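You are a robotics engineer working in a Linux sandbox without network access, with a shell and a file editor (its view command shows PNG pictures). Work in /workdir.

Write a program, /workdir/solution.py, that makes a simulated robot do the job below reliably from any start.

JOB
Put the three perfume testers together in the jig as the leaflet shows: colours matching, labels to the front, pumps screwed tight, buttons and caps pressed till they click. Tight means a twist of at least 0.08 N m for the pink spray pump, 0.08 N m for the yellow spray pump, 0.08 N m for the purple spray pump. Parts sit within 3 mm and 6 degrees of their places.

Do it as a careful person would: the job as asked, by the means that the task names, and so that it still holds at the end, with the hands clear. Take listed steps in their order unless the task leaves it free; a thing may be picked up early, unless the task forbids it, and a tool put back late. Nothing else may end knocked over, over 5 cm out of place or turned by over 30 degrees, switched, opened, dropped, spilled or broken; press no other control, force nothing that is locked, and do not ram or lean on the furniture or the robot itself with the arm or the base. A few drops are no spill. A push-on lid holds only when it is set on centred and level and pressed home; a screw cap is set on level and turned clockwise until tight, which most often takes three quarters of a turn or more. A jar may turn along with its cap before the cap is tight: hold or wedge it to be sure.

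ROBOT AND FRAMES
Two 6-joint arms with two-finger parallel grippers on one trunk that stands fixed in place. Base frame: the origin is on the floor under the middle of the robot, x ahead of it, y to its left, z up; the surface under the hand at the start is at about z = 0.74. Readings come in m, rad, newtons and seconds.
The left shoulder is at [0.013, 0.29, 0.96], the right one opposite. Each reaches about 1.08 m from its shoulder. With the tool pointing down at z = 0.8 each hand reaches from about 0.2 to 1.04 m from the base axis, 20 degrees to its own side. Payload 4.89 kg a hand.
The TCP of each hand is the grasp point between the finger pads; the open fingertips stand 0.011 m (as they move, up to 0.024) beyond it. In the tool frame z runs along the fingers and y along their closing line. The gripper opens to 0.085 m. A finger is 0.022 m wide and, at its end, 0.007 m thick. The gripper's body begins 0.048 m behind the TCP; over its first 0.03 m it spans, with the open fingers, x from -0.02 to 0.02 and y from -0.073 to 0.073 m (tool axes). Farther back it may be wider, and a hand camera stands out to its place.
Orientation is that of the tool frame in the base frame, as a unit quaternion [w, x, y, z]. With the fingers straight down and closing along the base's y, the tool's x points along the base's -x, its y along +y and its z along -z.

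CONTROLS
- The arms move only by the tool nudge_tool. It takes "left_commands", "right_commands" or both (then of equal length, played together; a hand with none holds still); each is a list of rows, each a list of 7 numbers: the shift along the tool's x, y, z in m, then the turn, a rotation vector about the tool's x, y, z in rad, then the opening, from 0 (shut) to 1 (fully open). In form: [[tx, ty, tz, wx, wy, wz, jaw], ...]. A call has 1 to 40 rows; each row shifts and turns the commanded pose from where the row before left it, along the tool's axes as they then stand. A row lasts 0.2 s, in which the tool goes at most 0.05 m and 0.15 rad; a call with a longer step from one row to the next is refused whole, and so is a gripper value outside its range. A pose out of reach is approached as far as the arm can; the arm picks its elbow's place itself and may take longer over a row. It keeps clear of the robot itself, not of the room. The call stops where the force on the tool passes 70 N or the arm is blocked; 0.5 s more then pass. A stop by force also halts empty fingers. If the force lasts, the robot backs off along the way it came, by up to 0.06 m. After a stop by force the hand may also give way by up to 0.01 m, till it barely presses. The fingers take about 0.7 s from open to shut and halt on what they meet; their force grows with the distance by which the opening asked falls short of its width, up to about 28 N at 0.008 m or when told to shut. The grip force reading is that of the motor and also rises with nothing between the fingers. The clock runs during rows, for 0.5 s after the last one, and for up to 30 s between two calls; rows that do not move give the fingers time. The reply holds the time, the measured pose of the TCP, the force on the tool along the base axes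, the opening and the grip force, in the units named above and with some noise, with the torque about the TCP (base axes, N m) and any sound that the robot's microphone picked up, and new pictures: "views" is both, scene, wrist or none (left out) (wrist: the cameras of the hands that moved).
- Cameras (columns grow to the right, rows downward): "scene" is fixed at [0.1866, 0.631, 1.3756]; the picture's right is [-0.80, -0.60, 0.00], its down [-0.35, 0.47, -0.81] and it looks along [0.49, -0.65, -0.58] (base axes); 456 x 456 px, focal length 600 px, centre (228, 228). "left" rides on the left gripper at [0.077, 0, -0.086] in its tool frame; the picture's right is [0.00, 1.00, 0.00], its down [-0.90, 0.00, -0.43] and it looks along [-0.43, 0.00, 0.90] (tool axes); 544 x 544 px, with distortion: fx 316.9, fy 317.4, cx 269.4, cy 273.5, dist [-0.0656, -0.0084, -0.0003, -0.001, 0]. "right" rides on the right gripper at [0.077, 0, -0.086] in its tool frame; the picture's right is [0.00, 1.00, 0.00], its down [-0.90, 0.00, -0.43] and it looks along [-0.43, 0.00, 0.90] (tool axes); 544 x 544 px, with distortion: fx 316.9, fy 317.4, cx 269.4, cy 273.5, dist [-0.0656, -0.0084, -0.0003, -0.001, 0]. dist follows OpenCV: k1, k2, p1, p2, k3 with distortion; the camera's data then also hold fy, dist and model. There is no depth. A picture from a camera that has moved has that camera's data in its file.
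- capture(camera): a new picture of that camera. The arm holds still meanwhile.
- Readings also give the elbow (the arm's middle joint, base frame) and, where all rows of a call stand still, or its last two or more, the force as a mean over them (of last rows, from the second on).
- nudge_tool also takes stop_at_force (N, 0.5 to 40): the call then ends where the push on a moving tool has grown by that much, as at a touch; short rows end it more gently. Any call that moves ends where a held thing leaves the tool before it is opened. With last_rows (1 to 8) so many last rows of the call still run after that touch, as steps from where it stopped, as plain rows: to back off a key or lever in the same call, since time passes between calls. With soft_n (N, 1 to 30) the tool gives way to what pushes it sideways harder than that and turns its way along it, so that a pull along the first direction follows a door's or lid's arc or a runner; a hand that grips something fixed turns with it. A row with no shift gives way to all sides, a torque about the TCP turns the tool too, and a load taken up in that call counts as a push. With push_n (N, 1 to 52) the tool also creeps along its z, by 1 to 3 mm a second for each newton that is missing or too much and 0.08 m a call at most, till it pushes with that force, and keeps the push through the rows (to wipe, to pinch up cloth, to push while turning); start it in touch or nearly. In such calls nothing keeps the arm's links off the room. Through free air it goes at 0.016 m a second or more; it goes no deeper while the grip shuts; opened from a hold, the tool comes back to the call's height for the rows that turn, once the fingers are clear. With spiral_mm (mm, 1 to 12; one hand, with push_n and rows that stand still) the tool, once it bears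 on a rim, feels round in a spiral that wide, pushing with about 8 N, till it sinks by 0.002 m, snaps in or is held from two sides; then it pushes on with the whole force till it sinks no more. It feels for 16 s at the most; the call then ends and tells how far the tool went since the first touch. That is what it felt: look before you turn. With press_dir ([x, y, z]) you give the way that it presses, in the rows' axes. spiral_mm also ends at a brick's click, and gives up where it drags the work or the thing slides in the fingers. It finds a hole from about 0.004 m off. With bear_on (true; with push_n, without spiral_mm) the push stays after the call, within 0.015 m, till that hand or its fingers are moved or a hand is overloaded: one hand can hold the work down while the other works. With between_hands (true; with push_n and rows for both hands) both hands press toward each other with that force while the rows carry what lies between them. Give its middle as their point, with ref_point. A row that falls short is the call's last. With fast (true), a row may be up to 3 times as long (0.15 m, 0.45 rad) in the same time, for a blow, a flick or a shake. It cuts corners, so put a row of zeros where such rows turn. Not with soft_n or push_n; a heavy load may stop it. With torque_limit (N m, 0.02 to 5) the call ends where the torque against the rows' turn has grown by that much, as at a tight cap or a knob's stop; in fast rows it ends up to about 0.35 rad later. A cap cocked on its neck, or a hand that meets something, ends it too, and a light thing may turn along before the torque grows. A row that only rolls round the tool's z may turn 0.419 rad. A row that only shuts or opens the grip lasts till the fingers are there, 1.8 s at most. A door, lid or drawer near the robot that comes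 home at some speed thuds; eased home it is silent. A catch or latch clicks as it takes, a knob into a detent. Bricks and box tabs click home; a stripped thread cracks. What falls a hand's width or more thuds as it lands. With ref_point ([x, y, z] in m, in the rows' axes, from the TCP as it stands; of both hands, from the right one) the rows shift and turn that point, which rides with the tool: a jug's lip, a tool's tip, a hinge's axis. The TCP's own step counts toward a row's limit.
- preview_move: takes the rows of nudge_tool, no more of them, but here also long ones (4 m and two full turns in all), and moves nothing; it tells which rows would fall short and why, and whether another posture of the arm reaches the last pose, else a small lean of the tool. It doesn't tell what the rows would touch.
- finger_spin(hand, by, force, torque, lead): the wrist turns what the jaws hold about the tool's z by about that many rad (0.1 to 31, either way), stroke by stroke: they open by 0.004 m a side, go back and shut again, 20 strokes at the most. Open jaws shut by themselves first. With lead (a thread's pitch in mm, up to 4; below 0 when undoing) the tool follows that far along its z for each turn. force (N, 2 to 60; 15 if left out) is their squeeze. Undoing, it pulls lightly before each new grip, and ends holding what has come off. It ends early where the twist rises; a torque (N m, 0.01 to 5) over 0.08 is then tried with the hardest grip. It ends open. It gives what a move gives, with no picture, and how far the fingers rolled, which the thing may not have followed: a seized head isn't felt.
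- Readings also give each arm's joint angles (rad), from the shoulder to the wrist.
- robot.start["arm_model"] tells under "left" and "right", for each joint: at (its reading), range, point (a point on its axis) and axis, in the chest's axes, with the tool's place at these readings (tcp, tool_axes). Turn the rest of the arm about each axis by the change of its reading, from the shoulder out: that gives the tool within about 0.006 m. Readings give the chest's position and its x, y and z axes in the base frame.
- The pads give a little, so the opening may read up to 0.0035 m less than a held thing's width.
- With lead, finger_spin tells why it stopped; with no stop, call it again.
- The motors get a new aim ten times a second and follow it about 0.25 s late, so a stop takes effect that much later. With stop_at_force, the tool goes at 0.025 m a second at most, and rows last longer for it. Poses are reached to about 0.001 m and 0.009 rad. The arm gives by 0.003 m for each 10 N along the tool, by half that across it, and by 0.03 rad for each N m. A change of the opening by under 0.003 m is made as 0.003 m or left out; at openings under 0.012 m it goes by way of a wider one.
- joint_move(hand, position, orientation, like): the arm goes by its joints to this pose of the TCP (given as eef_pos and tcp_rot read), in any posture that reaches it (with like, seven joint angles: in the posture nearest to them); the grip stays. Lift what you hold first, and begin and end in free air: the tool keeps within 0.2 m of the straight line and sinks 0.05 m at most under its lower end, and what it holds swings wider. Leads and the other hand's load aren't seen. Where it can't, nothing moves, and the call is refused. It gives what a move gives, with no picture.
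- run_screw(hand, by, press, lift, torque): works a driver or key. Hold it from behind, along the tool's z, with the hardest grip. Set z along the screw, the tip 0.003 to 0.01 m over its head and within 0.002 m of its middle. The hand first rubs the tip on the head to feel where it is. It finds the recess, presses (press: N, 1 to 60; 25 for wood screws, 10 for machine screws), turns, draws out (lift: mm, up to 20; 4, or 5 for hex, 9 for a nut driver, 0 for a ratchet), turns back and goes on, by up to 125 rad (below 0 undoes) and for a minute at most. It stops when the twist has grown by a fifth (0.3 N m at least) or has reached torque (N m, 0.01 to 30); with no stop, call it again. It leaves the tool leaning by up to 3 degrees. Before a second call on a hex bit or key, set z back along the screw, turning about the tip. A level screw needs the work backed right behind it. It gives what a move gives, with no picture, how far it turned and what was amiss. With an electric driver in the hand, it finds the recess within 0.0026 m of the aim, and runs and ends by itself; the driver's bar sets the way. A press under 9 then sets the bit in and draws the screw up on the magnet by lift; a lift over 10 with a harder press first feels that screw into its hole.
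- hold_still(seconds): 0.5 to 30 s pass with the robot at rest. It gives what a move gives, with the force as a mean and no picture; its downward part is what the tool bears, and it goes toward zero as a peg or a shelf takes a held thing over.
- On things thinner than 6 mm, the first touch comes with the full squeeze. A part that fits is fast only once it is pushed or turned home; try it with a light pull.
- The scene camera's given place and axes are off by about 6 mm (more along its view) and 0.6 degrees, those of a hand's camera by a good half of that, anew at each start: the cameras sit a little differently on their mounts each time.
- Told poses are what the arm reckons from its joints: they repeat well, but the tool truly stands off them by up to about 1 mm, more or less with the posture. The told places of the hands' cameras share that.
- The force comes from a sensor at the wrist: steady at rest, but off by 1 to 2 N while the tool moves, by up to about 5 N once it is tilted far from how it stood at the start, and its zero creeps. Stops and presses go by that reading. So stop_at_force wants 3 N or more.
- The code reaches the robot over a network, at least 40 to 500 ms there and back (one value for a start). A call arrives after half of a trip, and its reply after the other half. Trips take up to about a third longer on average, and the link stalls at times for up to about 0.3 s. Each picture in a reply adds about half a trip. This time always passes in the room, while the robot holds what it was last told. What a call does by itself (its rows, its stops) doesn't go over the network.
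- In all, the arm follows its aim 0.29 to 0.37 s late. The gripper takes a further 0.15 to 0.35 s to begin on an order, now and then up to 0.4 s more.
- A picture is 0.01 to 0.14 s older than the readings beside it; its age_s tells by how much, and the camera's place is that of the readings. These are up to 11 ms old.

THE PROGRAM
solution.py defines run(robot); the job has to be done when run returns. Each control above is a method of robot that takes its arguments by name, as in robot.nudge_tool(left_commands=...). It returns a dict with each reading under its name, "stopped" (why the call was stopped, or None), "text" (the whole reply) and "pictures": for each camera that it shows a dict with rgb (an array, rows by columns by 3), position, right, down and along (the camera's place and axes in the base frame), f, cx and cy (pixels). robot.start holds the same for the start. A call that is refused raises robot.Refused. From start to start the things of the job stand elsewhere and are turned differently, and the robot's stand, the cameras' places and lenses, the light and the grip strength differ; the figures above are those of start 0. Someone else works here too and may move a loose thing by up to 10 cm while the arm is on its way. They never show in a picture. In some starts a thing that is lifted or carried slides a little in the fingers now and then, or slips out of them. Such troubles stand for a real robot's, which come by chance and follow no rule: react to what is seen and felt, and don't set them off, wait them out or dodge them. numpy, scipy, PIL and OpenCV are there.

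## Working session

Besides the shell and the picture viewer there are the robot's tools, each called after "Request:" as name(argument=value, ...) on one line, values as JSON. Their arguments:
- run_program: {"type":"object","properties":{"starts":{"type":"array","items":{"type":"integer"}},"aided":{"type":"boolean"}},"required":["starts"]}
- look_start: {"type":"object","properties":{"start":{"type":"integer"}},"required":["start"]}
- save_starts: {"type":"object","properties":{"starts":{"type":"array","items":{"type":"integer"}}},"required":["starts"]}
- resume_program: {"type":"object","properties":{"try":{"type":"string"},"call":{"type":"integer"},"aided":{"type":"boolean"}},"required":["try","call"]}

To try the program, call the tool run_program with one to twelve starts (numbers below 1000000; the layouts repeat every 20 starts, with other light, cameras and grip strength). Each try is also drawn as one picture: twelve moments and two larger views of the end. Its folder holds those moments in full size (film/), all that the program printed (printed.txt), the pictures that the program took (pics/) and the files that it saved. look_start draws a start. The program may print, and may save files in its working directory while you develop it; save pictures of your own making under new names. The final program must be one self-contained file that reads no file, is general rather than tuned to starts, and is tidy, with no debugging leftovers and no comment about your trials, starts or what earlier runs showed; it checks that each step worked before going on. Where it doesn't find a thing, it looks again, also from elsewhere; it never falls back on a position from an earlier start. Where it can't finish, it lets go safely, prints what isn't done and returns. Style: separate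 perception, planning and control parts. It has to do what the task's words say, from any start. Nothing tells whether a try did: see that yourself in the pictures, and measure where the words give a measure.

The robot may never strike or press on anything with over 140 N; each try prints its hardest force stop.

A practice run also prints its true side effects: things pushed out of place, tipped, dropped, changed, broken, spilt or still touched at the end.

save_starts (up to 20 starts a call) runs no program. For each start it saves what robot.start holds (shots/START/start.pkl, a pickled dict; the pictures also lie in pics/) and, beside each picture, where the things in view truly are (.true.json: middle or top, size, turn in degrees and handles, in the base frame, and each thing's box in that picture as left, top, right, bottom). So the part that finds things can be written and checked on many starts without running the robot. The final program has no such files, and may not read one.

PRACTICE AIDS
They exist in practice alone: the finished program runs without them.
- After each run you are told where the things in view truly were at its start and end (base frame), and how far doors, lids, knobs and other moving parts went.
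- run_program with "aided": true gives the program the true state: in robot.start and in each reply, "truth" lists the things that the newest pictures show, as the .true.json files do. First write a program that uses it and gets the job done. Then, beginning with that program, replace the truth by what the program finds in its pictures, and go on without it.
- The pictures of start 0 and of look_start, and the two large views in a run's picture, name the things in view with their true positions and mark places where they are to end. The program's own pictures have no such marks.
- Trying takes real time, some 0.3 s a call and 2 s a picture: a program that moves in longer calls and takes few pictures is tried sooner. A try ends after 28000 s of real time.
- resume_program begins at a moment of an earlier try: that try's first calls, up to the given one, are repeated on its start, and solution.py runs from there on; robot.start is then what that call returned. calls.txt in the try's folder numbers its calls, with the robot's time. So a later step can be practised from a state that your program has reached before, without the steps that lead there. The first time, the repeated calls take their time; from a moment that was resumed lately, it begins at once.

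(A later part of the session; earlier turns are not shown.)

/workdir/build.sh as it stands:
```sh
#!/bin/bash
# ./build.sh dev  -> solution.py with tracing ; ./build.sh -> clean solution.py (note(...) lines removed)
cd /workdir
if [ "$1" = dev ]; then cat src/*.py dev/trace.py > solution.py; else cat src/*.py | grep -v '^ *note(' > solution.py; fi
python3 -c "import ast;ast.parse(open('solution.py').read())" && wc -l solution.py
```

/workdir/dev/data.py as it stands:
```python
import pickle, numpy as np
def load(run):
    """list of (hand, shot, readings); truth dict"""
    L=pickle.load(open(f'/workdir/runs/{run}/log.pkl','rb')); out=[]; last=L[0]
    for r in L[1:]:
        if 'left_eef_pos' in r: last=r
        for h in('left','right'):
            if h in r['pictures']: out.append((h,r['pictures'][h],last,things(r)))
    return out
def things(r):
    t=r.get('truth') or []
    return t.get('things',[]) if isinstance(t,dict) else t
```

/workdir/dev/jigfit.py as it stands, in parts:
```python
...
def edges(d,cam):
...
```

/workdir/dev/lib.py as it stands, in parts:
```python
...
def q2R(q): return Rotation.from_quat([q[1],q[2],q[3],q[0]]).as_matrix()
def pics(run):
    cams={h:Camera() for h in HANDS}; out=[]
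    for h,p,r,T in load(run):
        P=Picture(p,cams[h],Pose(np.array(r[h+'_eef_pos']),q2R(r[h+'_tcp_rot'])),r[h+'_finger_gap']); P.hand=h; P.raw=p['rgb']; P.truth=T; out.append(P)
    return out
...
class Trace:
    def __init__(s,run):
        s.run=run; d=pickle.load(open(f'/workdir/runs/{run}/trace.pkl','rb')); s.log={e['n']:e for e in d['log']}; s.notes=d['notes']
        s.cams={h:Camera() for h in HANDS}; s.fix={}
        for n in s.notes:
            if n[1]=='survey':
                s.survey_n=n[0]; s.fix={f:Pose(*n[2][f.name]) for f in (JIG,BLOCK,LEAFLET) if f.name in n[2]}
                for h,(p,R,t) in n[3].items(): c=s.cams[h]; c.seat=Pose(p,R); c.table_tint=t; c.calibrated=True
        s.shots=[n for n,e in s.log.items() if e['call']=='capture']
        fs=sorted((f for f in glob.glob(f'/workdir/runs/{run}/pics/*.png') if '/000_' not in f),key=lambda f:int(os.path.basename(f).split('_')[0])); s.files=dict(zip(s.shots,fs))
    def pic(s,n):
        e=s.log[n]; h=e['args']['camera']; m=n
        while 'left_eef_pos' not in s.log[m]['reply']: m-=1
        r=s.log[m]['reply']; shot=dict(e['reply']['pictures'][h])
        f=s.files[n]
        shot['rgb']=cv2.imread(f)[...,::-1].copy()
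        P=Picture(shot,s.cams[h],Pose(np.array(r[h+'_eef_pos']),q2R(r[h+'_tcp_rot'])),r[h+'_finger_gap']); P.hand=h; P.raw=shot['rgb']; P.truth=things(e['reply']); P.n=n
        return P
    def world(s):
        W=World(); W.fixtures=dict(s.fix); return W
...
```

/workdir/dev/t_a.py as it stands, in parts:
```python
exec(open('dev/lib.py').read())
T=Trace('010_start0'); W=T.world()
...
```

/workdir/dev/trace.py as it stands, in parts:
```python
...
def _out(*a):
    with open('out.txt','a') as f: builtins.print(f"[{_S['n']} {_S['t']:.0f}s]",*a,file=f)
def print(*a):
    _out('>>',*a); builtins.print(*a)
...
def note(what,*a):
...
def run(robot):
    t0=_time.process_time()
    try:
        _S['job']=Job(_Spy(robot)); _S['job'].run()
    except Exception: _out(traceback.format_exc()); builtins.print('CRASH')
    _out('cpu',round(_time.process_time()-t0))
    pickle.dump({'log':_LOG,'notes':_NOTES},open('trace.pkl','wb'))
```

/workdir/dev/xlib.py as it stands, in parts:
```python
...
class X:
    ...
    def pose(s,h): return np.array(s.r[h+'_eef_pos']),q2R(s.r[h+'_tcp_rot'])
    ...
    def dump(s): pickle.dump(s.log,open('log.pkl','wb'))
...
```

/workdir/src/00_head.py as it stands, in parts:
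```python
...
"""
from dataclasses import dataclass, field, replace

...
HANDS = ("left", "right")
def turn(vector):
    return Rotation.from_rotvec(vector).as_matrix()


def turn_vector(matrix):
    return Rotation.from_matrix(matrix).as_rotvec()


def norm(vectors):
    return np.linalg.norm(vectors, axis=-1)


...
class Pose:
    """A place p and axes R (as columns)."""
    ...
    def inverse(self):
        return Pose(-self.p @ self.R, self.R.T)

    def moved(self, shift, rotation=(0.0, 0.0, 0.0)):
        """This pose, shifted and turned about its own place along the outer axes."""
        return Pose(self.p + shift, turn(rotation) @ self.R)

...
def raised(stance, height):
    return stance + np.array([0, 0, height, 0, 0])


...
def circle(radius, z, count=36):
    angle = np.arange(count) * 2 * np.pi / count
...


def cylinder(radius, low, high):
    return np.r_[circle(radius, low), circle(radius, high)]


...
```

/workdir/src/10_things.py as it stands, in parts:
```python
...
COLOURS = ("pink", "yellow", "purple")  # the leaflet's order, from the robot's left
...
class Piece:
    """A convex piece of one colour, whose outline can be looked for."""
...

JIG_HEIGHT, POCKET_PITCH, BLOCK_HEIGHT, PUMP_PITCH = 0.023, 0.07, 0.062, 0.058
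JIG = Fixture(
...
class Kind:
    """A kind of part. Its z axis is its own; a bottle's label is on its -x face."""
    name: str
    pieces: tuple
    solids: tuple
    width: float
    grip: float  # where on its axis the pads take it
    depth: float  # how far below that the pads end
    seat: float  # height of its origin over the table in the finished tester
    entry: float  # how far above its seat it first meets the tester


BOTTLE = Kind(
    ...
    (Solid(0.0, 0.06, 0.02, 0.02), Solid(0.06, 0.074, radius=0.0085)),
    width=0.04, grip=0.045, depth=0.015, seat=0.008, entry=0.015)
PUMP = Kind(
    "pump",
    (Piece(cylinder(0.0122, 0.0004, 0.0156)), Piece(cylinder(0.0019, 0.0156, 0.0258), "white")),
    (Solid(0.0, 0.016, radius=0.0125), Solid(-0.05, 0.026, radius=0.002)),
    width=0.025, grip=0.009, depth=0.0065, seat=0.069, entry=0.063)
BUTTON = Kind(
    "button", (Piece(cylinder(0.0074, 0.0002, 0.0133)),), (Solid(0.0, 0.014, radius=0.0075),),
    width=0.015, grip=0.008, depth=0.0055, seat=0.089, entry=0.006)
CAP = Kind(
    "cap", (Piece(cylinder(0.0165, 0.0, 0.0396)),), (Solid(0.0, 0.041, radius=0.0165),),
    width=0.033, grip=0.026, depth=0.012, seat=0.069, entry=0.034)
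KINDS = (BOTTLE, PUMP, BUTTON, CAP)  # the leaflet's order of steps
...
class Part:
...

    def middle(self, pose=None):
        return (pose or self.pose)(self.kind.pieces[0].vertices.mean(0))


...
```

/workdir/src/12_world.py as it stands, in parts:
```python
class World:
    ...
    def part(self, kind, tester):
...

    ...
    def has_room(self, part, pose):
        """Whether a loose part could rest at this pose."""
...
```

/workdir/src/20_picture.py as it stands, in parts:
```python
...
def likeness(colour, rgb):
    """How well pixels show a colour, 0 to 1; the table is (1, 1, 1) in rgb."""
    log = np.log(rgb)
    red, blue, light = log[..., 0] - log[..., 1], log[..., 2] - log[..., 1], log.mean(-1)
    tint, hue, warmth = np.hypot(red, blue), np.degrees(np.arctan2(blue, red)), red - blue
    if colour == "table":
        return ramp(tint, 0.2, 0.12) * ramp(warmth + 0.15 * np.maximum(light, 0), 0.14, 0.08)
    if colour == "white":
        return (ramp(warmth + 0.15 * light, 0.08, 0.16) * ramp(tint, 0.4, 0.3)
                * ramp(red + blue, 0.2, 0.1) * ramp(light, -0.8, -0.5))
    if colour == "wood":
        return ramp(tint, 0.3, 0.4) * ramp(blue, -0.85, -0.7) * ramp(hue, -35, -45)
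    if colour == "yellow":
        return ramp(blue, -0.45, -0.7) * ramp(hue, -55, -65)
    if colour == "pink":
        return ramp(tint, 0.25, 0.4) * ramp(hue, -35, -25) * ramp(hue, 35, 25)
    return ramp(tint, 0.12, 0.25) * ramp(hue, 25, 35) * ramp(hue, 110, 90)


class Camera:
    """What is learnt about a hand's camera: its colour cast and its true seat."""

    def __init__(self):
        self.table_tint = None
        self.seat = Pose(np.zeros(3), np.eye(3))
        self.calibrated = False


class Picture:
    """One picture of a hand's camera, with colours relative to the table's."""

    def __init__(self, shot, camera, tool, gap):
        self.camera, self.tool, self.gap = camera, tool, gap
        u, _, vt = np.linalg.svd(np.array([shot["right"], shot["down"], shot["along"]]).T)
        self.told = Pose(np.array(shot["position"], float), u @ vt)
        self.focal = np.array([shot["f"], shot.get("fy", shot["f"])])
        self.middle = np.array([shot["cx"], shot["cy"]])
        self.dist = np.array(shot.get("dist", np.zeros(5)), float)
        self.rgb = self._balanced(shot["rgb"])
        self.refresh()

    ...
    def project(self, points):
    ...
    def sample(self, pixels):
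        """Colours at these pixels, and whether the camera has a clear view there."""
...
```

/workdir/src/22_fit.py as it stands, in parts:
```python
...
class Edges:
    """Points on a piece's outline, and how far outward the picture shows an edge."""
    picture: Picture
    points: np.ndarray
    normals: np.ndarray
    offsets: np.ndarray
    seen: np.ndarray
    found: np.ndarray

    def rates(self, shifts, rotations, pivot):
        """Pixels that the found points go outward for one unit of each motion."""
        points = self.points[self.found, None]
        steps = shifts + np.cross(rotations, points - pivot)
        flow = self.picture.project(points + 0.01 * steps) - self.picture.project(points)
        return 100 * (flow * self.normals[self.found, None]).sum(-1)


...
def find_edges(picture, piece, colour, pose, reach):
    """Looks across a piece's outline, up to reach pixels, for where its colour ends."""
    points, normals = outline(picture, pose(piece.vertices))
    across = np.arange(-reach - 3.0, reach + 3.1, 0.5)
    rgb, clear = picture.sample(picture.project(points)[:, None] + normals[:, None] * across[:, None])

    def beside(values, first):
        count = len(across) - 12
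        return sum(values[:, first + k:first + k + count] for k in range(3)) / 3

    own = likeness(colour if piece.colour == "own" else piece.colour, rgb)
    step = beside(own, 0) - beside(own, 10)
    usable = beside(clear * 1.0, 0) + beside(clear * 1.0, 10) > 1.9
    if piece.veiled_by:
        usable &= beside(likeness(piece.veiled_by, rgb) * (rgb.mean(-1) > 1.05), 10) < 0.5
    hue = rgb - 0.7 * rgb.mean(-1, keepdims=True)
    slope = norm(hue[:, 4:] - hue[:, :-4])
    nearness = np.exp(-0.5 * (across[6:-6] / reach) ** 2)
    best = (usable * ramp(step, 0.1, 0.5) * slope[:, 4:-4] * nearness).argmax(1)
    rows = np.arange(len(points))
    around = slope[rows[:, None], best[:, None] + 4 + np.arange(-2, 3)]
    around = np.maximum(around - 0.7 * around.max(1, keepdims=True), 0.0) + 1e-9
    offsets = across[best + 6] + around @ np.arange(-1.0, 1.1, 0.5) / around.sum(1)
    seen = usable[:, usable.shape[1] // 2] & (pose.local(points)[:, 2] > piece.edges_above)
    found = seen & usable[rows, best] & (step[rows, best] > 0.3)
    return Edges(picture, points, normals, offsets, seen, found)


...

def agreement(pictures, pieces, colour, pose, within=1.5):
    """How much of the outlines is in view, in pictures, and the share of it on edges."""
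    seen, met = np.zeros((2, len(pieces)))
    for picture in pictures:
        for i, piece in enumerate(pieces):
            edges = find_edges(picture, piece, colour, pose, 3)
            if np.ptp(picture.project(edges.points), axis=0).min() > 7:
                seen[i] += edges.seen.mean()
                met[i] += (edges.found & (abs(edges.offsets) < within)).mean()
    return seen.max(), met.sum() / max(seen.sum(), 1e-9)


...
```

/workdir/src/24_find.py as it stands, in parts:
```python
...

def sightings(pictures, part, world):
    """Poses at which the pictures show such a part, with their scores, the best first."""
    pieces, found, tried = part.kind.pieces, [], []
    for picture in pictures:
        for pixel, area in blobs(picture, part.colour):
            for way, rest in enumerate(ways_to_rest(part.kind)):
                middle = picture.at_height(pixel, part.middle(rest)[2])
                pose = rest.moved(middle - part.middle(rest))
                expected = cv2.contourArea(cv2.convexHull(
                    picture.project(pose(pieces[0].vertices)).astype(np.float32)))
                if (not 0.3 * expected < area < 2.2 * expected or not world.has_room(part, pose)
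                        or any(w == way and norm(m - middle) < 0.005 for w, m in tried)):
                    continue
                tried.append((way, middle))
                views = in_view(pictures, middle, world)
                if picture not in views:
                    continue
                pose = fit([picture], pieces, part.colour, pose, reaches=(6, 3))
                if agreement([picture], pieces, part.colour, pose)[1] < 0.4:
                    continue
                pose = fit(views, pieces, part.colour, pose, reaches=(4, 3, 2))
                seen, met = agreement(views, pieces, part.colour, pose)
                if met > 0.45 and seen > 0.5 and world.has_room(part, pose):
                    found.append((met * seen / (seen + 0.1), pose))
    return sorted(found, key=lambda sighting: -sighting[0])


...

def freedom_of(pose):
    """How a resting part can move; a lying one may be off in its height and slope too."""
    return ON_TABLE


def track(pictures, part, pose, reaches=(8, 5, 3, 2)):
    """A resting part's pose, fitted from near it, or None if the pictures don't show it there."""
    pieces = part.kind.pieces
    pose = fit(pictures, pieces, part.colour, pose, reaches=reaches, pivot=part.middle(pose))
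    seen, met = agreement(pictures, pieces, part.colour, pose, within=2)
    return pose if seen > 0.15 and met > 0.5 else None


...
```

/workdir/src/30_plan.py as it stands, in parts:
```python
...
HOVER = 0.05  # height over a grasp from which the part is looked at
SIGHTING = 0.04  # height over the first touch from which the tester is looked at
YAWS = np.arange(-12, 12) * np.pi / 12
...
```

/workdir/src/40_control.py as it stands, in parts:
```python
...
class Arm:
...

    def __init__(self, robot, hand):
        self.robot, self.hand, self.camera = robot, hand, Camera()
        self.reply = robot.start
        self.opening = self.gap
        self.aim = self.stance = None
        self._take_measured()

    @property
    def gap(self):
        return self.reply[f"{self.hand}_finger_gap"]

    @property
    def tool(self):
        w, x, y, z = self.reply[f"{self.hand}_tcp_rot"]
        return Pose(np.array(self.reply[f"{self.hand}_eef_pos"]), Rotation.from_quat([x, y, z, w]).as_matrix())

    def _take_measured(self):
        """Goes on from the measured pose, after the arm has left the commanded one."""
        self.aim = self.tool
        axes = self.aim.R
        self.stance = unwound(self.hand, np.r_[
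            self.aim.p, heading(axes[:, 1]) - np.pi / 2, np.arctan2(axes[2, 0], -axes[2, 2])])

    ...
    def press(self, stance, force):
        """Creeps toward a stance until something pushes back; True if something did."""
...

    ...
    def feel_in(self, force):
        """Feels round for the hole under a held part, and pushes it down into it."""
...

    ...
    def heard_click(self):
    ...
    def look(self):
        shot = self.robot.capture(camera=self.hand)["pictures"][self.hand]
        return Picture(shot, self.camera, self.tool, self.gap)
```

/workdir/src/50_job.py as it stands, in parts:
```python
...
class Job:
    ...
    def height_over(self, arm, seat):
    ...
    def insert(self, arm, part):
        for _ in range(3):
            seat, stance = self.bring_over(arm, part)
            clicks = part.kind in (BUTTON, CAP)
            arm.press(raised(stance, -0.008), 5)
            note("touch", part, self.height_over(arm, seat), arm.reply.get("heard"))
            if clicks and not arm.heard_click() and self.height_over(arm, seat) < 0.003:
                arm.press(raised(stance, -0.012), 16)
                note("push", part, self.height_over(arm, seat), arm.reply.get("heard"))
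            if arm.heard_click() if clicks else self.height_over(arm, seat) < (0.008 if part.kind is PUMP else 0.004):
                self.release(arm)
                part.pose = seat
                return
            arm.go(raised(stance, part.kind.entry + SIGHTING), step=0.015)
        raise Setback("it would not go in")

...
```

View /workdir/v/m.png

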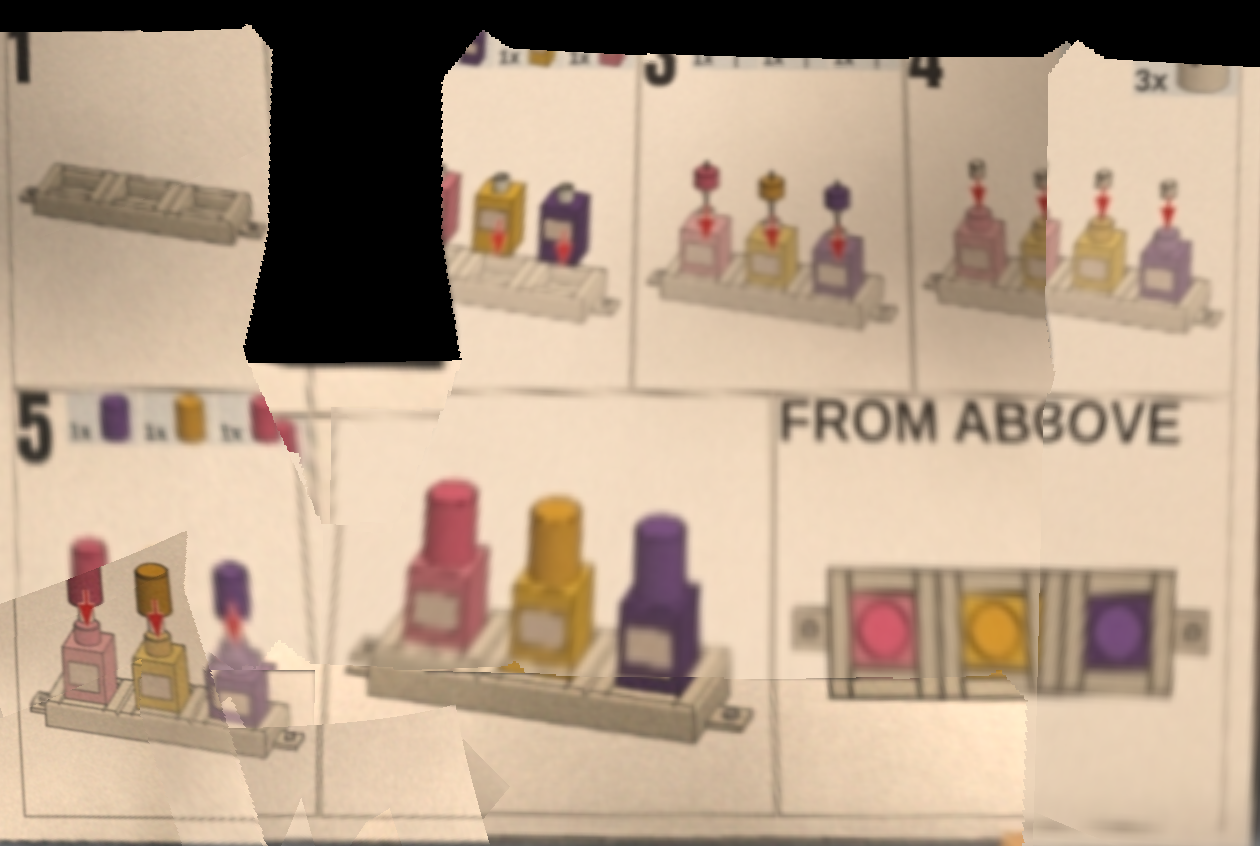

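```bash
cd /workdir && python3 - <<'EOF'
import re
def sub(f,a,b,c=1):
    s=open(f).read(); assert a in s,(f,a); open(f,'w').write(s.replace(a,b) if c==0 else s.replace(a,b,c))
# --- tool pose from the camera's own
sub('src/20_picture.py','''class Camera:
    """What is learnt about a hand's camera: its colour cast and its true seat."""

    def __init__(self):
        self.table_tint = None
''','''def told_pose(shot):
    u, _, vt = np.linalg.svd(np.array([shot["right"], shot["down"], shot["along"]]).T)
    return Pose(np.array(shot["position"], float), u @ vt)


class Camera:
    """A hand's camera: its told place on the tool, its true seat there, its colour cast."""

    def __init__(self, mount):
        self.mount = mount
        self.table_tint = None
''')
sub('src/20_picture.py','''    def __init__(self, shot, camera, tool, gap):
        self.camera, self.tool, self.gap = camera, tool, gap
        u, _, vt = np.linalg.svd(np.array([shot["right"], shot["down"], shot["along"]]).T)
        self.told = Pose(np.array(shot["position"], float), u @ vt)
''','''    def __init__(self, shot, camera, gap):
        self.camera, self.gap, self.told = camera, gap, told_pose(shot)
        self.tool = self.told @ camera.mount.inverse()
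''')
sub('src/40_control.py','''        self.robot, self.hand, self.camera = robot, hand, Camera()
        self.reply = robot.start
''','''        self.robot, self.hand, self.reply = robot, hand, robot.start
        self.camera = Camera(self.tool.inverse() @ told_pose(robot.start["pictures"][hand]))
''')
sub('src/40_control.py','Picture(shot, self.camera, self.tool, self.gap)','Picture(shot, self.camera, self.gap)')
# --- looser tones
sub('src/20_picture.py','''    log = np.log(rgb)
''','''    if isinstance(colour, tuple):
        return np.minimum(sum(likeness(tone, rgb) for tone in colour), 1.0)
    log = np.log(rgb)
''')
sub('src/10_things.py','''    def middle(self, pose=None):''','''    @property
    def tones(self):
        """The colours that it may seem to have, in shade or where it mirrors the wood."""
        if self.colour == "purple":
            return "purple", "pink"
        return ("yellow", "wood") if self.colour == "yellow" and self.kind is not PUMP else self.colour

    def middle(self, pose=None):''')
sub('src/10_things.py','''    entry: float  # how far above its seat it first meets the tester
''','''    entry: float  # how far above its seat it first meets the tester
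    swatch: np.ndarray  # points at which it shows its colour truly
''')
sub('src/10_things.py','seat=0.008, entry=0.015)','seat=0.008, entry=0.015, swatch=cylinder(0.014, 0.02, 0.048))')
sub('src/10_things.py','seat=0.069, entry=0.063)','seat=0.069, entry=0.063, swatch=circle(0.007, 0.0156))')
sub('src/10_things.py','seat=0.089, entry=0.006)','seat=0.089, entry=0.006, swatch=circle(0.004, 0.012))')
sub('src/10_things.py','seat=0.069, entry=0.034)','seat=0.069, entry=0.034, swatch=cylinder(0.01, 0.01, 0.035))')
sub('src/10_things.py','(Piece(cylinder(0.0165, 0.0, 0.0396)),), (Solid','(Piece(np.r_[cylinder(0.0165, 0.0, 0.0393), circle(0.015, 0.0408)]),),\n    (Solid')
sub('src/10_things.py','JIG_HEIGHT, POCKET_PITCH, BLOCK_HEIGHT, PUMP_PITCH = 0.023, 0.07, 0.062, 0.058','JIG_HEIGHT, POCKET_PITCH, BLOCK_HEIGHT = 0.023, 0.07, 0.062')
sub('src/00_head.py','dataclass, field, replace','dataclass, replace')
# --- merged edges
sub('src/22_fit.py','''    found: np.ndarray
''','''    found: np.ndarray
    merged: np.ndarray  # the same colour goes on outside the outline
''')
sub('src/22_fit.py','''    return Edges(picture, points, normals, offsets, seen, found)''','''    return Edges(picture, points, normals, offsets, seen, found, seen & ~found & (own.mean(1) > 0.8))''')
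sub('src/22_fit.py','''def agreement(pictures, pieces, colour, pose, within=1.5):
    """How much of the outlines is in view, in pictures, and the share of it on edges."""''','''def agreement(pictures, pieces, colour, pose, within=1.5, lenient=False):
    """How much of the outlines is in view, in pictures, and the share of it on edges.

    If lenient, stretches in front of a like colour count as out of view.
    """''')
sub('src/22_fit.py','''                seen[i] += edges.seen.mean()''','''                seen[i] += edges.seen.mean() - lenient * edges.merged.mean()''')
s=open('src/24_find.py').read()
a=s.index('def freedom_of'); b=s.index('def track')
s=s[:a]+s[b:]
s=s.replace('pieces, part.colour, pose','pieces, part.tones, pose')
s=s.replace('''def sightings(pictures''','''def has_colour(pictures, part, pose):
    """Whether what is at a pose has the part's colour rather than another tester's."""
    samples = [picture.sample(picture.project(pose(part.kind.swatch))) for picture in pictures]
    rgb = np.concatenate([rgb[clear] for rgb, clear in samples])
    others = tuple(colour for colour in COLOURS if colour != part.colour)
    return (likeness(part.tones, rgb).sum() > 0.3 * len(rgb)
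            and likeness(part.colour, rgb).sum() >= likeness(others, rgb).sum())


def sightings(pictures''')
s=s.replace('if met > 0.45 and seen > 0.5 and world.has_room(part, pose):','if met > 0.45 and seen > 0.5 and world.has_room(part, pose) and has_colour(views, part, pose):')
s=s.replace('''pose, within=2)
    return pose if seen > 0.15 and met > 0.5 else None''','''pose, within=2, lenient=True)
    return pose if seen > 0.15 and met > 0.45 and has_colour(pictures, part, pose) else None''')
s=s.replace('''pose, within=2)
    return tool.inverse()''','''pose, within=2, lenient=True)
    return tool.inverse()''')
open('src/24_find.py','w').write(s)
sub('src/30_plan.py','SIGHTING = 0.04 ','SIGHTING = 0.055 ')
# dev lib
sub('dev/lib.py','''    cams={h:Camera() for h in HANDS}; out=[]''','''    cams={}; out=[]''')
sub('dev/lib.py','''P=Picture(p,cams[h],Pose(np.array(r[h+'_eef_pos']),q2R(r[h+'_tcp_rot'])),r[h+'_finger_gap']); P.hand=h; P.raw=p['rgb']''','''cams.setdefault(h,Camera(Pose(np.array(r[h+'_eef_pos']),q2R(r[h+'_tcp_rot'])).inverse()@told_pose(p)))
        P=Picture(p,cams[h],r[h+'_finger_gap']); P.hand=h; P.raw=p['rgb']''')
sub('dev/lib.py','''s.cams={h:Camera() for h in HANDS}; s.fix={}''','''s.cams={h:Camera(Pose(*d['mounts'][h]) if 'mounts' in d else s.mount0(h)) for h in HANDS}; s.fix={}''')
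sub('dev/lib.py','''    def pic(s,n):''','''    def mount0(s,h):
        n=[n for n,e in s.log.items() if e['call']=='capture' and e['args']['camera']==h][0]; r=s.log[n-1]['reply']
        return Pose(np.array(r[h+'_eef_pos']),q2R(r[h+'_tcp_rot'])).inverse()@told_pose(s.log[n]['reply']['pictures'][h])
    def pic(s,n):''')
sub('dev/lib.py','''Picture(shot,s.cams[h],Pose(np.array(r[h+'_eef_pos']),q2R(r[h+'_tcp_rot'])),r[h+'_finger_gap'])''','''Picture(shot,s.cams[h],r[h+'_finger_gap'])''')
sub('dev/trace.py',"pickle.dump({'log':_LOG,'notes':_NOTES}","pickle.dump({'log':_LOG,'notes':_NOTES,'mounts':{h:(a.camera.mount.p,a.camera.mount.R) for h,a in _S['job'].arms.items()}}")
EOF
python3 - <<'EOF'
import pickle,numpy as np
exec(open('/workdir/dev/lib.py').read())
for s in (0,1,2,3):
    r=pickle.load(open(f'/workdir/shots/{s}/start.pkl','rb'))
    for h in HANDS:
        m=Pose(np.array(r[h+'_eef_pos']),q2R(r[h+'_tcp_rot'])).inverse()@told_pose(r['pictures'][h])
        print(s,h,m.p*1000,turn_vector(m.R), r[h+'_tcp_rot'], r['pictures'][h]['right'],r['pictures'][h]['position'])
T=Trace('010_start0')
for n in T.shots[20:60]:
    e=T.log[n]; h=e['args']['camera']; m=n
    while 'left_eef_pos' not in T.log[m]['reply']: m-=1
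    r=T.log[m]['reply']
    mm=Pose(np.array(r[h+'_eef_pos']),q2R(r[h+'_tcp_rot'])).inverse()@told_pose(e['reply']['pictures'][h])
    print(n,h,(mm.p*1000).round(2),turn_vector(mm.R), e['reply']['pictures'][h].get('age_s'))
print(e['reply'].keys(), e['reply']['text'])
EOF
```

```text
0 left [ 77.5   0.  -84.9] [-0.3482 -0.3492  1.541 ] [0.0, 0.0, 1.0, 0.0] [-0.0013  1.     -0.001 ] [0.4741 0.1002 1.1395]
0 right [ 76.6   0.  -86.1] [-0.349  -0.3488  1.5406] [0.0, 0.0, 1.0, 0.0] [-0.0019  1.     -0.0004] [ 0.4786 -0.3725  1.0782]
1 left [ 76.8   0.2 -85.1] [-0.3496 -0.3477  1.5418] [0.0, 0.0, 1.0, 0.0] [-0.001  1.     0.001] [0.5297 0.1514 1.1018]
1 right [ 77.2  -0.1 -86.2] [-0.3485 -0.3482  1.542 ] [0.0, 0.0, 1.0, 0.0] [-0.0006  1.      0.0001] [ 0.5556 -0.442   1.0971]
2 left [ 76.8606  -0.1    -85.0081] [-0.3494 -0.3486  1.5436] [0.002, 0.0, 1.0, 0.0] [0.001  1.     0.0008] [0.4668 0.1369 1.1562]
2 right [ 76.6   0.  -86.4] [-0.3497 -0.3487  1.5431] [0.0, 0.0, 1.0, 0.0] [0.0005 1.     0.0008] [ 0.5693 -0.4238  1.0955]
3 left [ 76.6302   0.6698 -84.9523] [-0.3482 -0.3511  1.5417] [0.001, 0.0, 1.0, 0.001] [-0.0002  1.      0.0001] [0.5953 0.3345 1.0704]
3 right [ 76.7  -0.1 -86.7] [-0.3491 -0.3502  1.5413] [0.0, 0.0, 1.0, 0.0] [-0.0008  1.     -0.0009] [ 0.5043 -0.2558  1.1408]
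49 left [ 77.17  -0.02 -84.99] [-0.3462 -0.3499  1.5428] 0.103
51 left [ 77.03   0.07 -85.19] [-0.3466 -0.3496  1.5413] 0.097
53 left [ 77.32  -0.24 -84.93] [-0.3481 -0.3507  1.5401] 0.088
57 left [ 77.34  -0.09 -85.03] [-0.3479 -0.3506  1.5411] 0.116
59 left [ 77.36  -0.18 -84.95] [-0.3488 -0.3499  1.5417] 0.11
61 left [ 77.07   0.07 -85.12] [-0.3469 -0.3495  1.5419] 0.096
63 left [ 77.33   0.05 -84.96] [-0.3491 -0.3482  1.5418] 0.103
68 left [ 77.57   0.08 -85.05] [-0.3499 -0.3487  1.5405] 0.111
70 left [ 76.71  -0.65 -84.79] [-0.35   -0.3493  1.5415] 0.113
73 left [ 76.97  -0.32 -85.19] [-0.3501 -0.3495  1.5424] 0.095
77 left [ 77.13  -0.46 -85.  ] [-0.3495 -0.3497  1.5422] 0.103
79 left [ 77.    -0.34 -85.11] [-0.3479 -0.3491  1.5422] 0.101
81 left [ 76.93  -0.47 -84.9 ] [-0.3502 -0.349   1.5421] 0.113
83 left [ 77.    -0.26 -84.85] [-0.3502 -0.3488  1.5434] 0.086
89 left [ 77.1   -0.49 -84.8 ] [-0.3507 -0.3478  1.5412] 0.104
91 left [ 77.5    0.18 -85.04] [-0.3487 -0.3498  1.541 ] 0.091
93 left [ 77.21   0.25 -85.01] [-0.3471 -0.3487  1.5425] 0.112
99 left [ 77.43   0.26 -85.26] [-0.3488 -0.3496  1.5412] 0.102
101 left [ 77.17   0.03 -85.42] [-0.3474 -0.3467  1.5398] 0.11
103 left [ 77.11   0.07 -85.02] [-0.35   -0.3475  1.5399] 0.089
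105 left [ 76.56   0.59 -84.82] [-0.3478 -0.3479  1.5424] 0.092
110 left [ 76.46   0.49 -84.92] [-0.3478 -0.3465  1.543 ] 0.099
113 right [ 76.06  -0.29 -86.5 ] [-0.3466 -0.3481  1.5409] 0.088
117 right [ 76.6   -0.5  -86.49] [-0.3477 -0.3483  1.5411] 0.08
121 right [ 76.41  -0.21 -86.45] [-0.3492 -0.3487  1.5407] 0.102
123 right [ 76.27  -0.13 -86.37] [-0.3485 -0.3482  1.5407] 0.086
125 right [ 76.42   0.18 -86.58] [-0.3472 -0.3494  1.5401] 0.098
127 right [ 76.71  -0.51 -86.17] [-0.3502 -0.349   1.5414] 0.102
136 right [ 76.55  -0.05 -86.22] [-0.3489 -0.3468  1.5417] 0.111
138 right [ 76.54  -0.05 -86.55] [-0.3476 -0.3492  1.5411] 0.111
140 right [ 76.24  -0.15 -86.55] [-0.3475 -0.3493  1.541 ] 0.101
144 right [ 76.63  -0.17 -86.24] [-0.349  -0.3497  1.5405] 0.109
146 right [ 76.53  -0.27 -86.34] [-0.349  -0.3493  1.5406] 0.108
148 right [ 75.96  -0.13 -86.59] [-0.347  -0.3477  1.5433] 0.106
150 right [ 76.67  -0.1  -86.54] [-0.3479 -0.3477  1.5401] 0.1
160 right [ 76.38  -0.24 -86.42] [-0.3483 -0.3484  1.5418] 0.094
163 left [ 77.4    0.12 -85.  ] [-0.3476 -0.3495  1.5401] 0.095
165 left [ 77.     0.22 -85.4 ] [-0.3477 -0.3488  1.5406] 0.115
167 left [ 77.2    0.02 -85.2 ] [-0.3477 -0.3494  1.54  ] 0.101
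169 left [ 77.1    0.12 -85.2 ] [-0.3482 -0.3493  1.5401] 0.097
dict_keys(['stopped', 'text', 'taken', 'truth', 'pictures']) taken
```

```bash
cd /workdir && python3 - <<'EOF'
def sub(f,a,b,c=1):
    s=open(f).read(); assert a in s,(f,a); open(f,'w').write(s.replace(a,b) if c==0 else s.replace(a,b,c))
sub('src/20_picture.py','''    def __init__(self, mount):
        self.mount = mount
        self.table_tint = None
        self.seat = Pose(np.zeros(3), np.eye(3))
        self.calibrated = False
''','''    def __init__(self):
        self.mount, self._mounts = None, []
        self.seat = Pose(np.zeros(3), np.eye(3))
        self.table_tint = None
        self.calibrated = False

    def learn_mount(self, tool, shot):
        mount = tool.inverse() @ told_pose(shot)
        self._mounts.append(np.r_[mount.p, turn_vector(mount.R)])
        middle = np.median(self._mounts, axis=0)
        self.mount = Pose(middle[:3], turn(middle[3:]))
''')
sub('src/40_control.py','''        self.robot, self.hand, self.reply = robot, hand, robot.start
        self.camera = Camera(self.tool.inverse() @ told_pose(robot.start["pictures"][hand]))
''','''        self.robot, self.hand, self.camera = robot, hand, Camera()
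        self.reply = robot.start
''')
sub('src/40_control.py','''        return Picture(shot''','''        self.camera.learn_mount(self.tool, shot)
        return Picture(shot''')
sub('dev/lib.py','''cams.setdefault(h,Camera(Pose(np.array(r[h+'_eef_pos']),q2R(r[h+'_tcp_rot'])).inverse()@told_pose(p)))''','''cams.setdefault(h,Camera()).learn_mount(Pose(np.array(r[h+'_eef_pos']),q2R(r[h+'_tcp_rot'])),p)''')
sub('dev/lib.py','''s.cams={h:Camera(Pose(*d['mounts'][h]) if 'mounts' in d else s.mount0(h)) for h in HANDS}; s.fix={}''','''s.cams={h:Camera() for h in HANDS}; s.fix={}
        for h in HANDS: s.cams[h].mount=Pose(*d['mounts'][h]) if 'mounts' in d else s.mount0(h)''')
EOF
cat > dev/t_survey.py <<'EOF'
exec(open('dev/lib.py').read())
import builtins
_COLS={'rose':'pink','mimosa':'yellow','violet':'purple','spray':'white'}
def true_err(part,pose,T):
    T=[t for t in T if t['name'].endswith(part.kind.name) and _COLS.get(t['name'].split()[0],t['name'].split()[0])==part.colour]
    if not T or pose is None: return None
    lo=min(s.low for s in part.kind.solids); hi=max(s.high for s in part.kind.solids); c=pose((lo+hi)/2*Z)
    return min(norm(c-t['centre']) for t in T)*1000
for run in sys.argv[1:]:
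    T=Trace(run); W=T.world(); Ps=[T.pic(n) for n in T.shots[:8]]; tr=[t for P in Ps for t in P.truth]; o=[]
    for part in W.parts:
        f=sightings(Ps,part,W); part.pose=f[0][1] if f else None
        e=true_err(part,part.pose,tr)
        wrong=[round(s,2) for s,p in f if (true_err(part,p,tr) or 99)>6]
        o.append(f"{'--' if e is None else round(e,1)}({f[0][0]:.2f}{'/'+str(wrong[0]) if wrong else ''})" if f else 'NONE')
    print(run,*o)
EOF
python3 dev/t_survey.py 010_start0 010_start1 010_start3
```

```text
010_start0 0.2(0.86) 0.5(0.82) 0.4(0.88) 0.7(0.96) 0.5(0.90) 0.1(0.93) 0.3(0.95) 0.3(0.83) 0.2(0.77) 0.5(0.95) 0.5(0.98) 0.8(0.93)
010_start1 1.9(0.93) 1.3(0.91) 1.2(0.89) 0.5(0.97) 0.6(0.84) 0.6(0.90/0.49) 0.6(0.82) 0.5(0.81) 0.5(0.80) 0.8(0.98) 1.2(0.98) 1.8(0.98)
010_start3 2.1(0.93) 1.8(0.81) 2.2(0.76) 1.1(0.74) 0.7(0.91) 0.8(0.79/0.47) 1.2(0.85) 1.0(0.72) 1.4(0.69) 1.7(0.95) 2.0(0.91) 2.4(0.98)
```

```bash
cd /workdir && head -50 runs/010_start3/out.txt | cut -c1-200; head -30 runs/010_start1/out.txt | cut -c1-200
```

```text
[47 103s] jig [0.6007 0.1    0.74  ] 0.0006
[47 103s] pump block [ 0.6796 -0.1643  0.74  ] -0.1781
[47 103s] leaflet [0.9086 0.0495 0.74  ] -0.153
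[47 103s] seat left [2.0548 1.9284 3.2931] [ 3.8678 -5.8173 -0.0118]
[47 103s] seat right [ 2.5825 -0.5877 -2.5175] [-3.335  -1.1839  1.9788]
[47 103s]    bottle of the pink tester [0.742 0.357 0.74 ] err [1.5 1.4 0. ] tilt 0/0 dyaw -180
[47 103s]    bottle of the yellow tester [0.73  0.019 0.74 ] err [1.8 0.5 0. ] tilt 0/0 dyaw 88
[47 103s]    bottle of the purple tester [0.525 0.275 0.74 ] err [1.8 1.2 0. ] tilt 0/0 dyaw -91
[47 103s]    pump of the pink tester [ 0.69  -0.105  0.802] err [11.7 57.1  0. ] tilt 0/0
[47 103s]    pump of the yellow tester [ 0.669 -0.219  0.802] err [ 0.7 -0.2  0. ] tilt 0/0
[47 103s]    pump of the purple tester [ 0.69  -0.105  0.802] err [0.8 0.2 0. ] tilt 0/0
[47 103s]    button of the pink tester [ 0.532 -0.07   0.74 ] err [1.1 0.2 0. ] tilt 0/0
[47 103s]    button of the yellow tester [ 0.646 -0.027  0.74 ] err [1.  0.1 0. ] tilt 0/0
[47 103s]    button of the purple tester [ 0.5  -0.19  0.74] err [ 1. -1.  0.] tilt 0/0
[47 103s]    cap of the pink tester [0.536 0.369 0.756] err [1.8 0.7 0.5] tilt 90/90 dyaw -180
[47 103s]    cap of the yellow tester [0.555 0.436 0.756] err [1.3 1.7 0.5] tilt 90/90 dyaw -180
[47 103s]    cap of the purple tester [0.71  0.259 0.756] err [2.5 0.8 0.5] tilt 90/90 dyaw 180
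[49 111s] grasp pink bottle left [0.7415 0.3574 0.792  1.1522 0.    ] 0.06 None
[51 118s] hover pink bottle err [1.1 1.7 0. ] tilt 0/0 dyaw 1
[53 120s] hover pink bottle err [1.  1.9 0. ] tilt 0/0 dyaw 1
[57 126s] last pink bottle err [1.  1.9 0. ] tilt 0/0 dyaw 1
[59 128s] shut pink bottle [[ 0.4 -0.1 52.4] -0.4 err [0.7 2.1 0. ] tilt 0/0 dyaw 1]
[61 131s] held pink bottle [[ 0.4 -0.1 52.4] -0.4 err [1.6 1.8 0.1] tilt 0/0 dyaw 0] [[-0.4  0.2 53.5] -0.3 err [ 1.6  2.6 -1. ] tilt 0/0 dyaw 0]
[63 137s] held pink bottle [[ 0.4 -0.1 52.4] -0.4 err [ 0.5 -0.6  0.2] tilt 0/0 dyaw -0] [[ 3.2 -0.2 44.9] 3.1 err [0.5 4.5 7.7] tilt 3/0 dyaw -0]
[65 141s] touch pink bottle 0.0002 None
[68 145s] done pink bottle err [ 0.7 -0.   0. ] tilt 0/0 dyaw 0
[68 145s] grasp yellow bottle right [0.7298 0.0195 0.792  0.7923 0.    ] 0.06 None
[71 155s] hover yellow bottle err [0.7 0.5 0. ] tilt 0/0 dyaw -1
[73 156s] hover yellow bottle err [0.7 0.6 0. ] tilt 0/0 dyaw -0
[77 162s] last yellow bottle err [0.8 0.5 0. ] tilt 0/0 dyaw -2
[79 165s] shut yellow bottle [[ 0.6 -0.1 52.3] -0.2 err [ 0.7  0.5 -0. ] tilt 0/0 dyaw -0]
[81 167s] held yellow bottle [[ 0.6 -0.1 52.3] -0.2 err [0.2 0.3 0.4] tilt 0/0 dyaw -0] None
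[83 170s] held yellow bottle [[ 0.6 -0.1 52.3] -0.2 err [-0.4  0.4  0.5] tilt 0/0 dyaw -0] [[-1.7 -0.  53. ] 1.2 err [-0.5  1.8 -0.2] tilt 1/0 dyaw -0]
[85 174s] touch yellow bottle -0.0001 None
[88 178s] done yellow bottle err [ 0.7 -0.   0. ] tilt 0/0 dyaw 0
[95 194s] >> bottle of the purple tester: it is no longer where it was
[101 212s] grasp purple bottle left [0.6012 0.2726 0.792  0.6264 0.    ] 0.06 None
[103 216s] hover purple bottle err [2.2 1.3 0. ] tilt 0/0 dyaw 1
[105 218s] hover purple bottle err [2.2 1.4 0. ] tilt 0/0 dyaw -1
[109 224s] last purple bottle err [2.5 1.5 0. ] tilt 0/0 dyaw 1
[111 226s] shut purple bottle [[ 0.2 -0.1 52.2] -0.0 err [2.1 0.4 0. ] tilt 0/0 dyaw 0]
[113 229s] held purple bottle [[ 0.2 -0.1 52.2] -0.0 err [2.  0.6 0.7] tilt 0/0 dyaw 0] [[-1.   0.1 53.2] -0.0 err [ 2.9  1.4 -0.3] tilt 0/0 dyaw 0]
[115 235s] held purple bottle [[ 0.2 -0.1 52.2] -0.0 err [ 1.  -0.7 -0.1] tilt 0/0 dyaw 0] [[ 1.9  0.1 52.7] -1.5 err [ 1.2  0.1 -0.6] tilt 1/0 dyaw 0]
[117 239s] touch purple bottle 0.0001 None
[120 243s] done purple bottle err [ 0.8 -0.   0. ] tilt 0/0 dyaw 0
[120 243s] grasp pink pump right [ 0.6897 -0.1049  0.8285  0.1955  0.    ] 0.045 None
[123 252s] hover pink pump err [11.5 57.7  0. ] tilt 0/0
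[125 254s] hover pink pump err [11.5 57.6  0. ] tilt 0/0
[129 260s] last pink pump err [11.6 57.5  0. ] tilt 0/0
[131 263s] shut pink pump [[ 0.   0.  26.9] -0.1 err [11.4 57.8 -0. ] tilt 0/0]
[47 92s] jig [ 0.7    -0.0493  0.74  ] -0.0
[47 92s] pump block [ 0.7872 -0.3086  0.74  ] 0.183
[47 92s] leaflet [ 0.9911 -0.0327  0.74  ] -0.0728
[47 92s] seat left [-1.2111 -1.483  -0.6646] [-3.9505 -1.4608  5.6701]
[47 92s] seat right [ 0.1723 -0.7768 -2.6105] [-1.5159 -5.1384 -0.4124]
[47 92s]    bottle of the pink tester [0.773 0.193 0.74 ] err [0.9 1.7 0. ] tilt 0/0 dyaw 180
[47 92s]    bottle of the yellow tester [0.688 0.43  0.74 ] err [0.2 1.2 0. ] tilt 0/0 dyaw 93
[47 92s]    bottle of the purple tester [0.747 0.36  0.74 ] err [0.5 1.1 0. ] tilt 0/0 dyaw -90
[47 92s]    pump of the pink tester [ 0.786 -0.311  0.802] err [0.2 0.5 0. ] tilt 0/0
[47 92s]    pump of the yellow tester [ 0.797 -0.368  0.802] err [-0.4  0.5  0. ] tilt 0/0
[47 92s]    pump of the purple tester [ 0.776 -0.253  0.802] err [-0.1  0.6  0. ] tilt 0/0
[47 92s]    button of the pink tester [ 0.662 -0.288  0.74 ] err [-0.6  0.3  0. ] tilt 0/0
[47 92s]    button of the yellow tester [ 0.576 -0.152  0.74 ] err [-0.4  0.4  0. ] tilt 0/0
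[47 92s]    button of the purple tester [ 0.59  -0.328  0.74 ] err [-0.1  0.5  0. ] tilt 0/0
[47 92s]    cap of the pink tester [0.637 0.233 0.74 ] err [0.3 0.6 0.5] tilt 0/0
[47 92s]    cap of the yellow tester [0.694 0.253 0.756] err [0.8 1.2 0.5] tilt 90/90 dyaw -180
[47 92s]    cap of the purple tester [0.793 0.012 0.756] err [1.8 0.4 0.5] tilt 90/90 dyaw -0
[47 92s] grasp pink bottle left [ 0.7729  0.1927  0.792  -1.4534  0.    ] 0.06 None
[49 99s] hover pink bottle err [0.8 1.  0. ] tilt 0/0 dyaw -1
[51 100s] hover pink bottle err [0.9 0.8 0. ] tilt 0/0 dyaw -0
[55 105s] last pink bottle err [0.9 0.6 0. ] tilt 0/0 dyaw -0
[57 108s] shut pink bottle [[ 0.3 -0.1 51.8] 0.1 err [ 0.6  0.7 -0. ] tilt 0/0 dyaw -0]
[59 110s] held pink bottle [[ 0.3 -0.1 51.8] 0.1 err [ 0.1  0.4 -0.4] tilt 0/0 dyaw 0] [[-0.3  0.4 52.2] 0.1 err [ 0.6 -0.  -0.8] tilt 0/0 dyaw 0]
[61 114s] held pink bottle [[ 0.3 -0.1 51.8] 0.1 err [-0.1  0.7  0.3] tilt 0/0 dyaw -0] [[-1.5  0.3 52.3] 0.2 err [ 1.6  1.  -0.2] tilt 0/0 dyaw -0]
[63 117s] touch pink bottle -0.0 None
[66 120s] done pink bottle err [-0.   0.7  0. ] tilt 0/0 dyaw -0
[72 135s] grasp yellow bottle left [ 0.6882  0.4302  0.792  -0.7185  0.    ] 0.06 None
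[74 140s] hover yellow bottle err [0.5 0.6 0. ] tilt 0/0 dyaw -0
[76 141s] hover yellow bottle err [0.5 0.7 0. ] tilt 0/0 dyaw 0
[80 146s] last yellow bottle None
```

```bash
cd /workdir && python3 - <<'EOF'
def sub(f,a,b,c=1):
    s=open(f).read(); assert a in s,(f,a); open(f,'w').write(s.replace(a,b) if c==0 else s.replace(a,b,c))
sub('src/50_job.py','''            if clicks and not arm.heard_click() and self.height_over(arm, seat) < 0.003:
                arm.press(raised(stance, -0.012), 16)
                note("push", part, self.height_over(arm, seat), arm.reply.get("heard"))
''','''            if clicks and not arm.heard_click():
                if part.kind is CAP and self.height_over(arm, seat) < 0.008:
                    arm.press(raised(stance, -0.014), 16)
                else:
                    arm.feel_in(16 if part.kind is CAP else 9)
                note("push", part, self.height_over(arm, seat), arm.reply.get("heard"))
''')
s=open('dev/trace.py').read()
s+='''
_sight=Job.sight
def _off(self,picture,part):
    seat=_sight(self,picture,part)
    if OFFSET and part.tester=='pink' and part.kind in (BUTTON,CAP):
        a=np.random.default_rng(_S['n']).uniform(0,6.28); seat=seat.moved(OFFSET*np.array([np.cos(a),np.sin(a),0])); _out('offset on purpose',round(a,2))
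    return seat
Job.sight=_off
OFFSET=0.0022
'''
open('dev/trace.py','w').write(s)
EOF
./build.sh dev
```

```text
1468 solution.py
```

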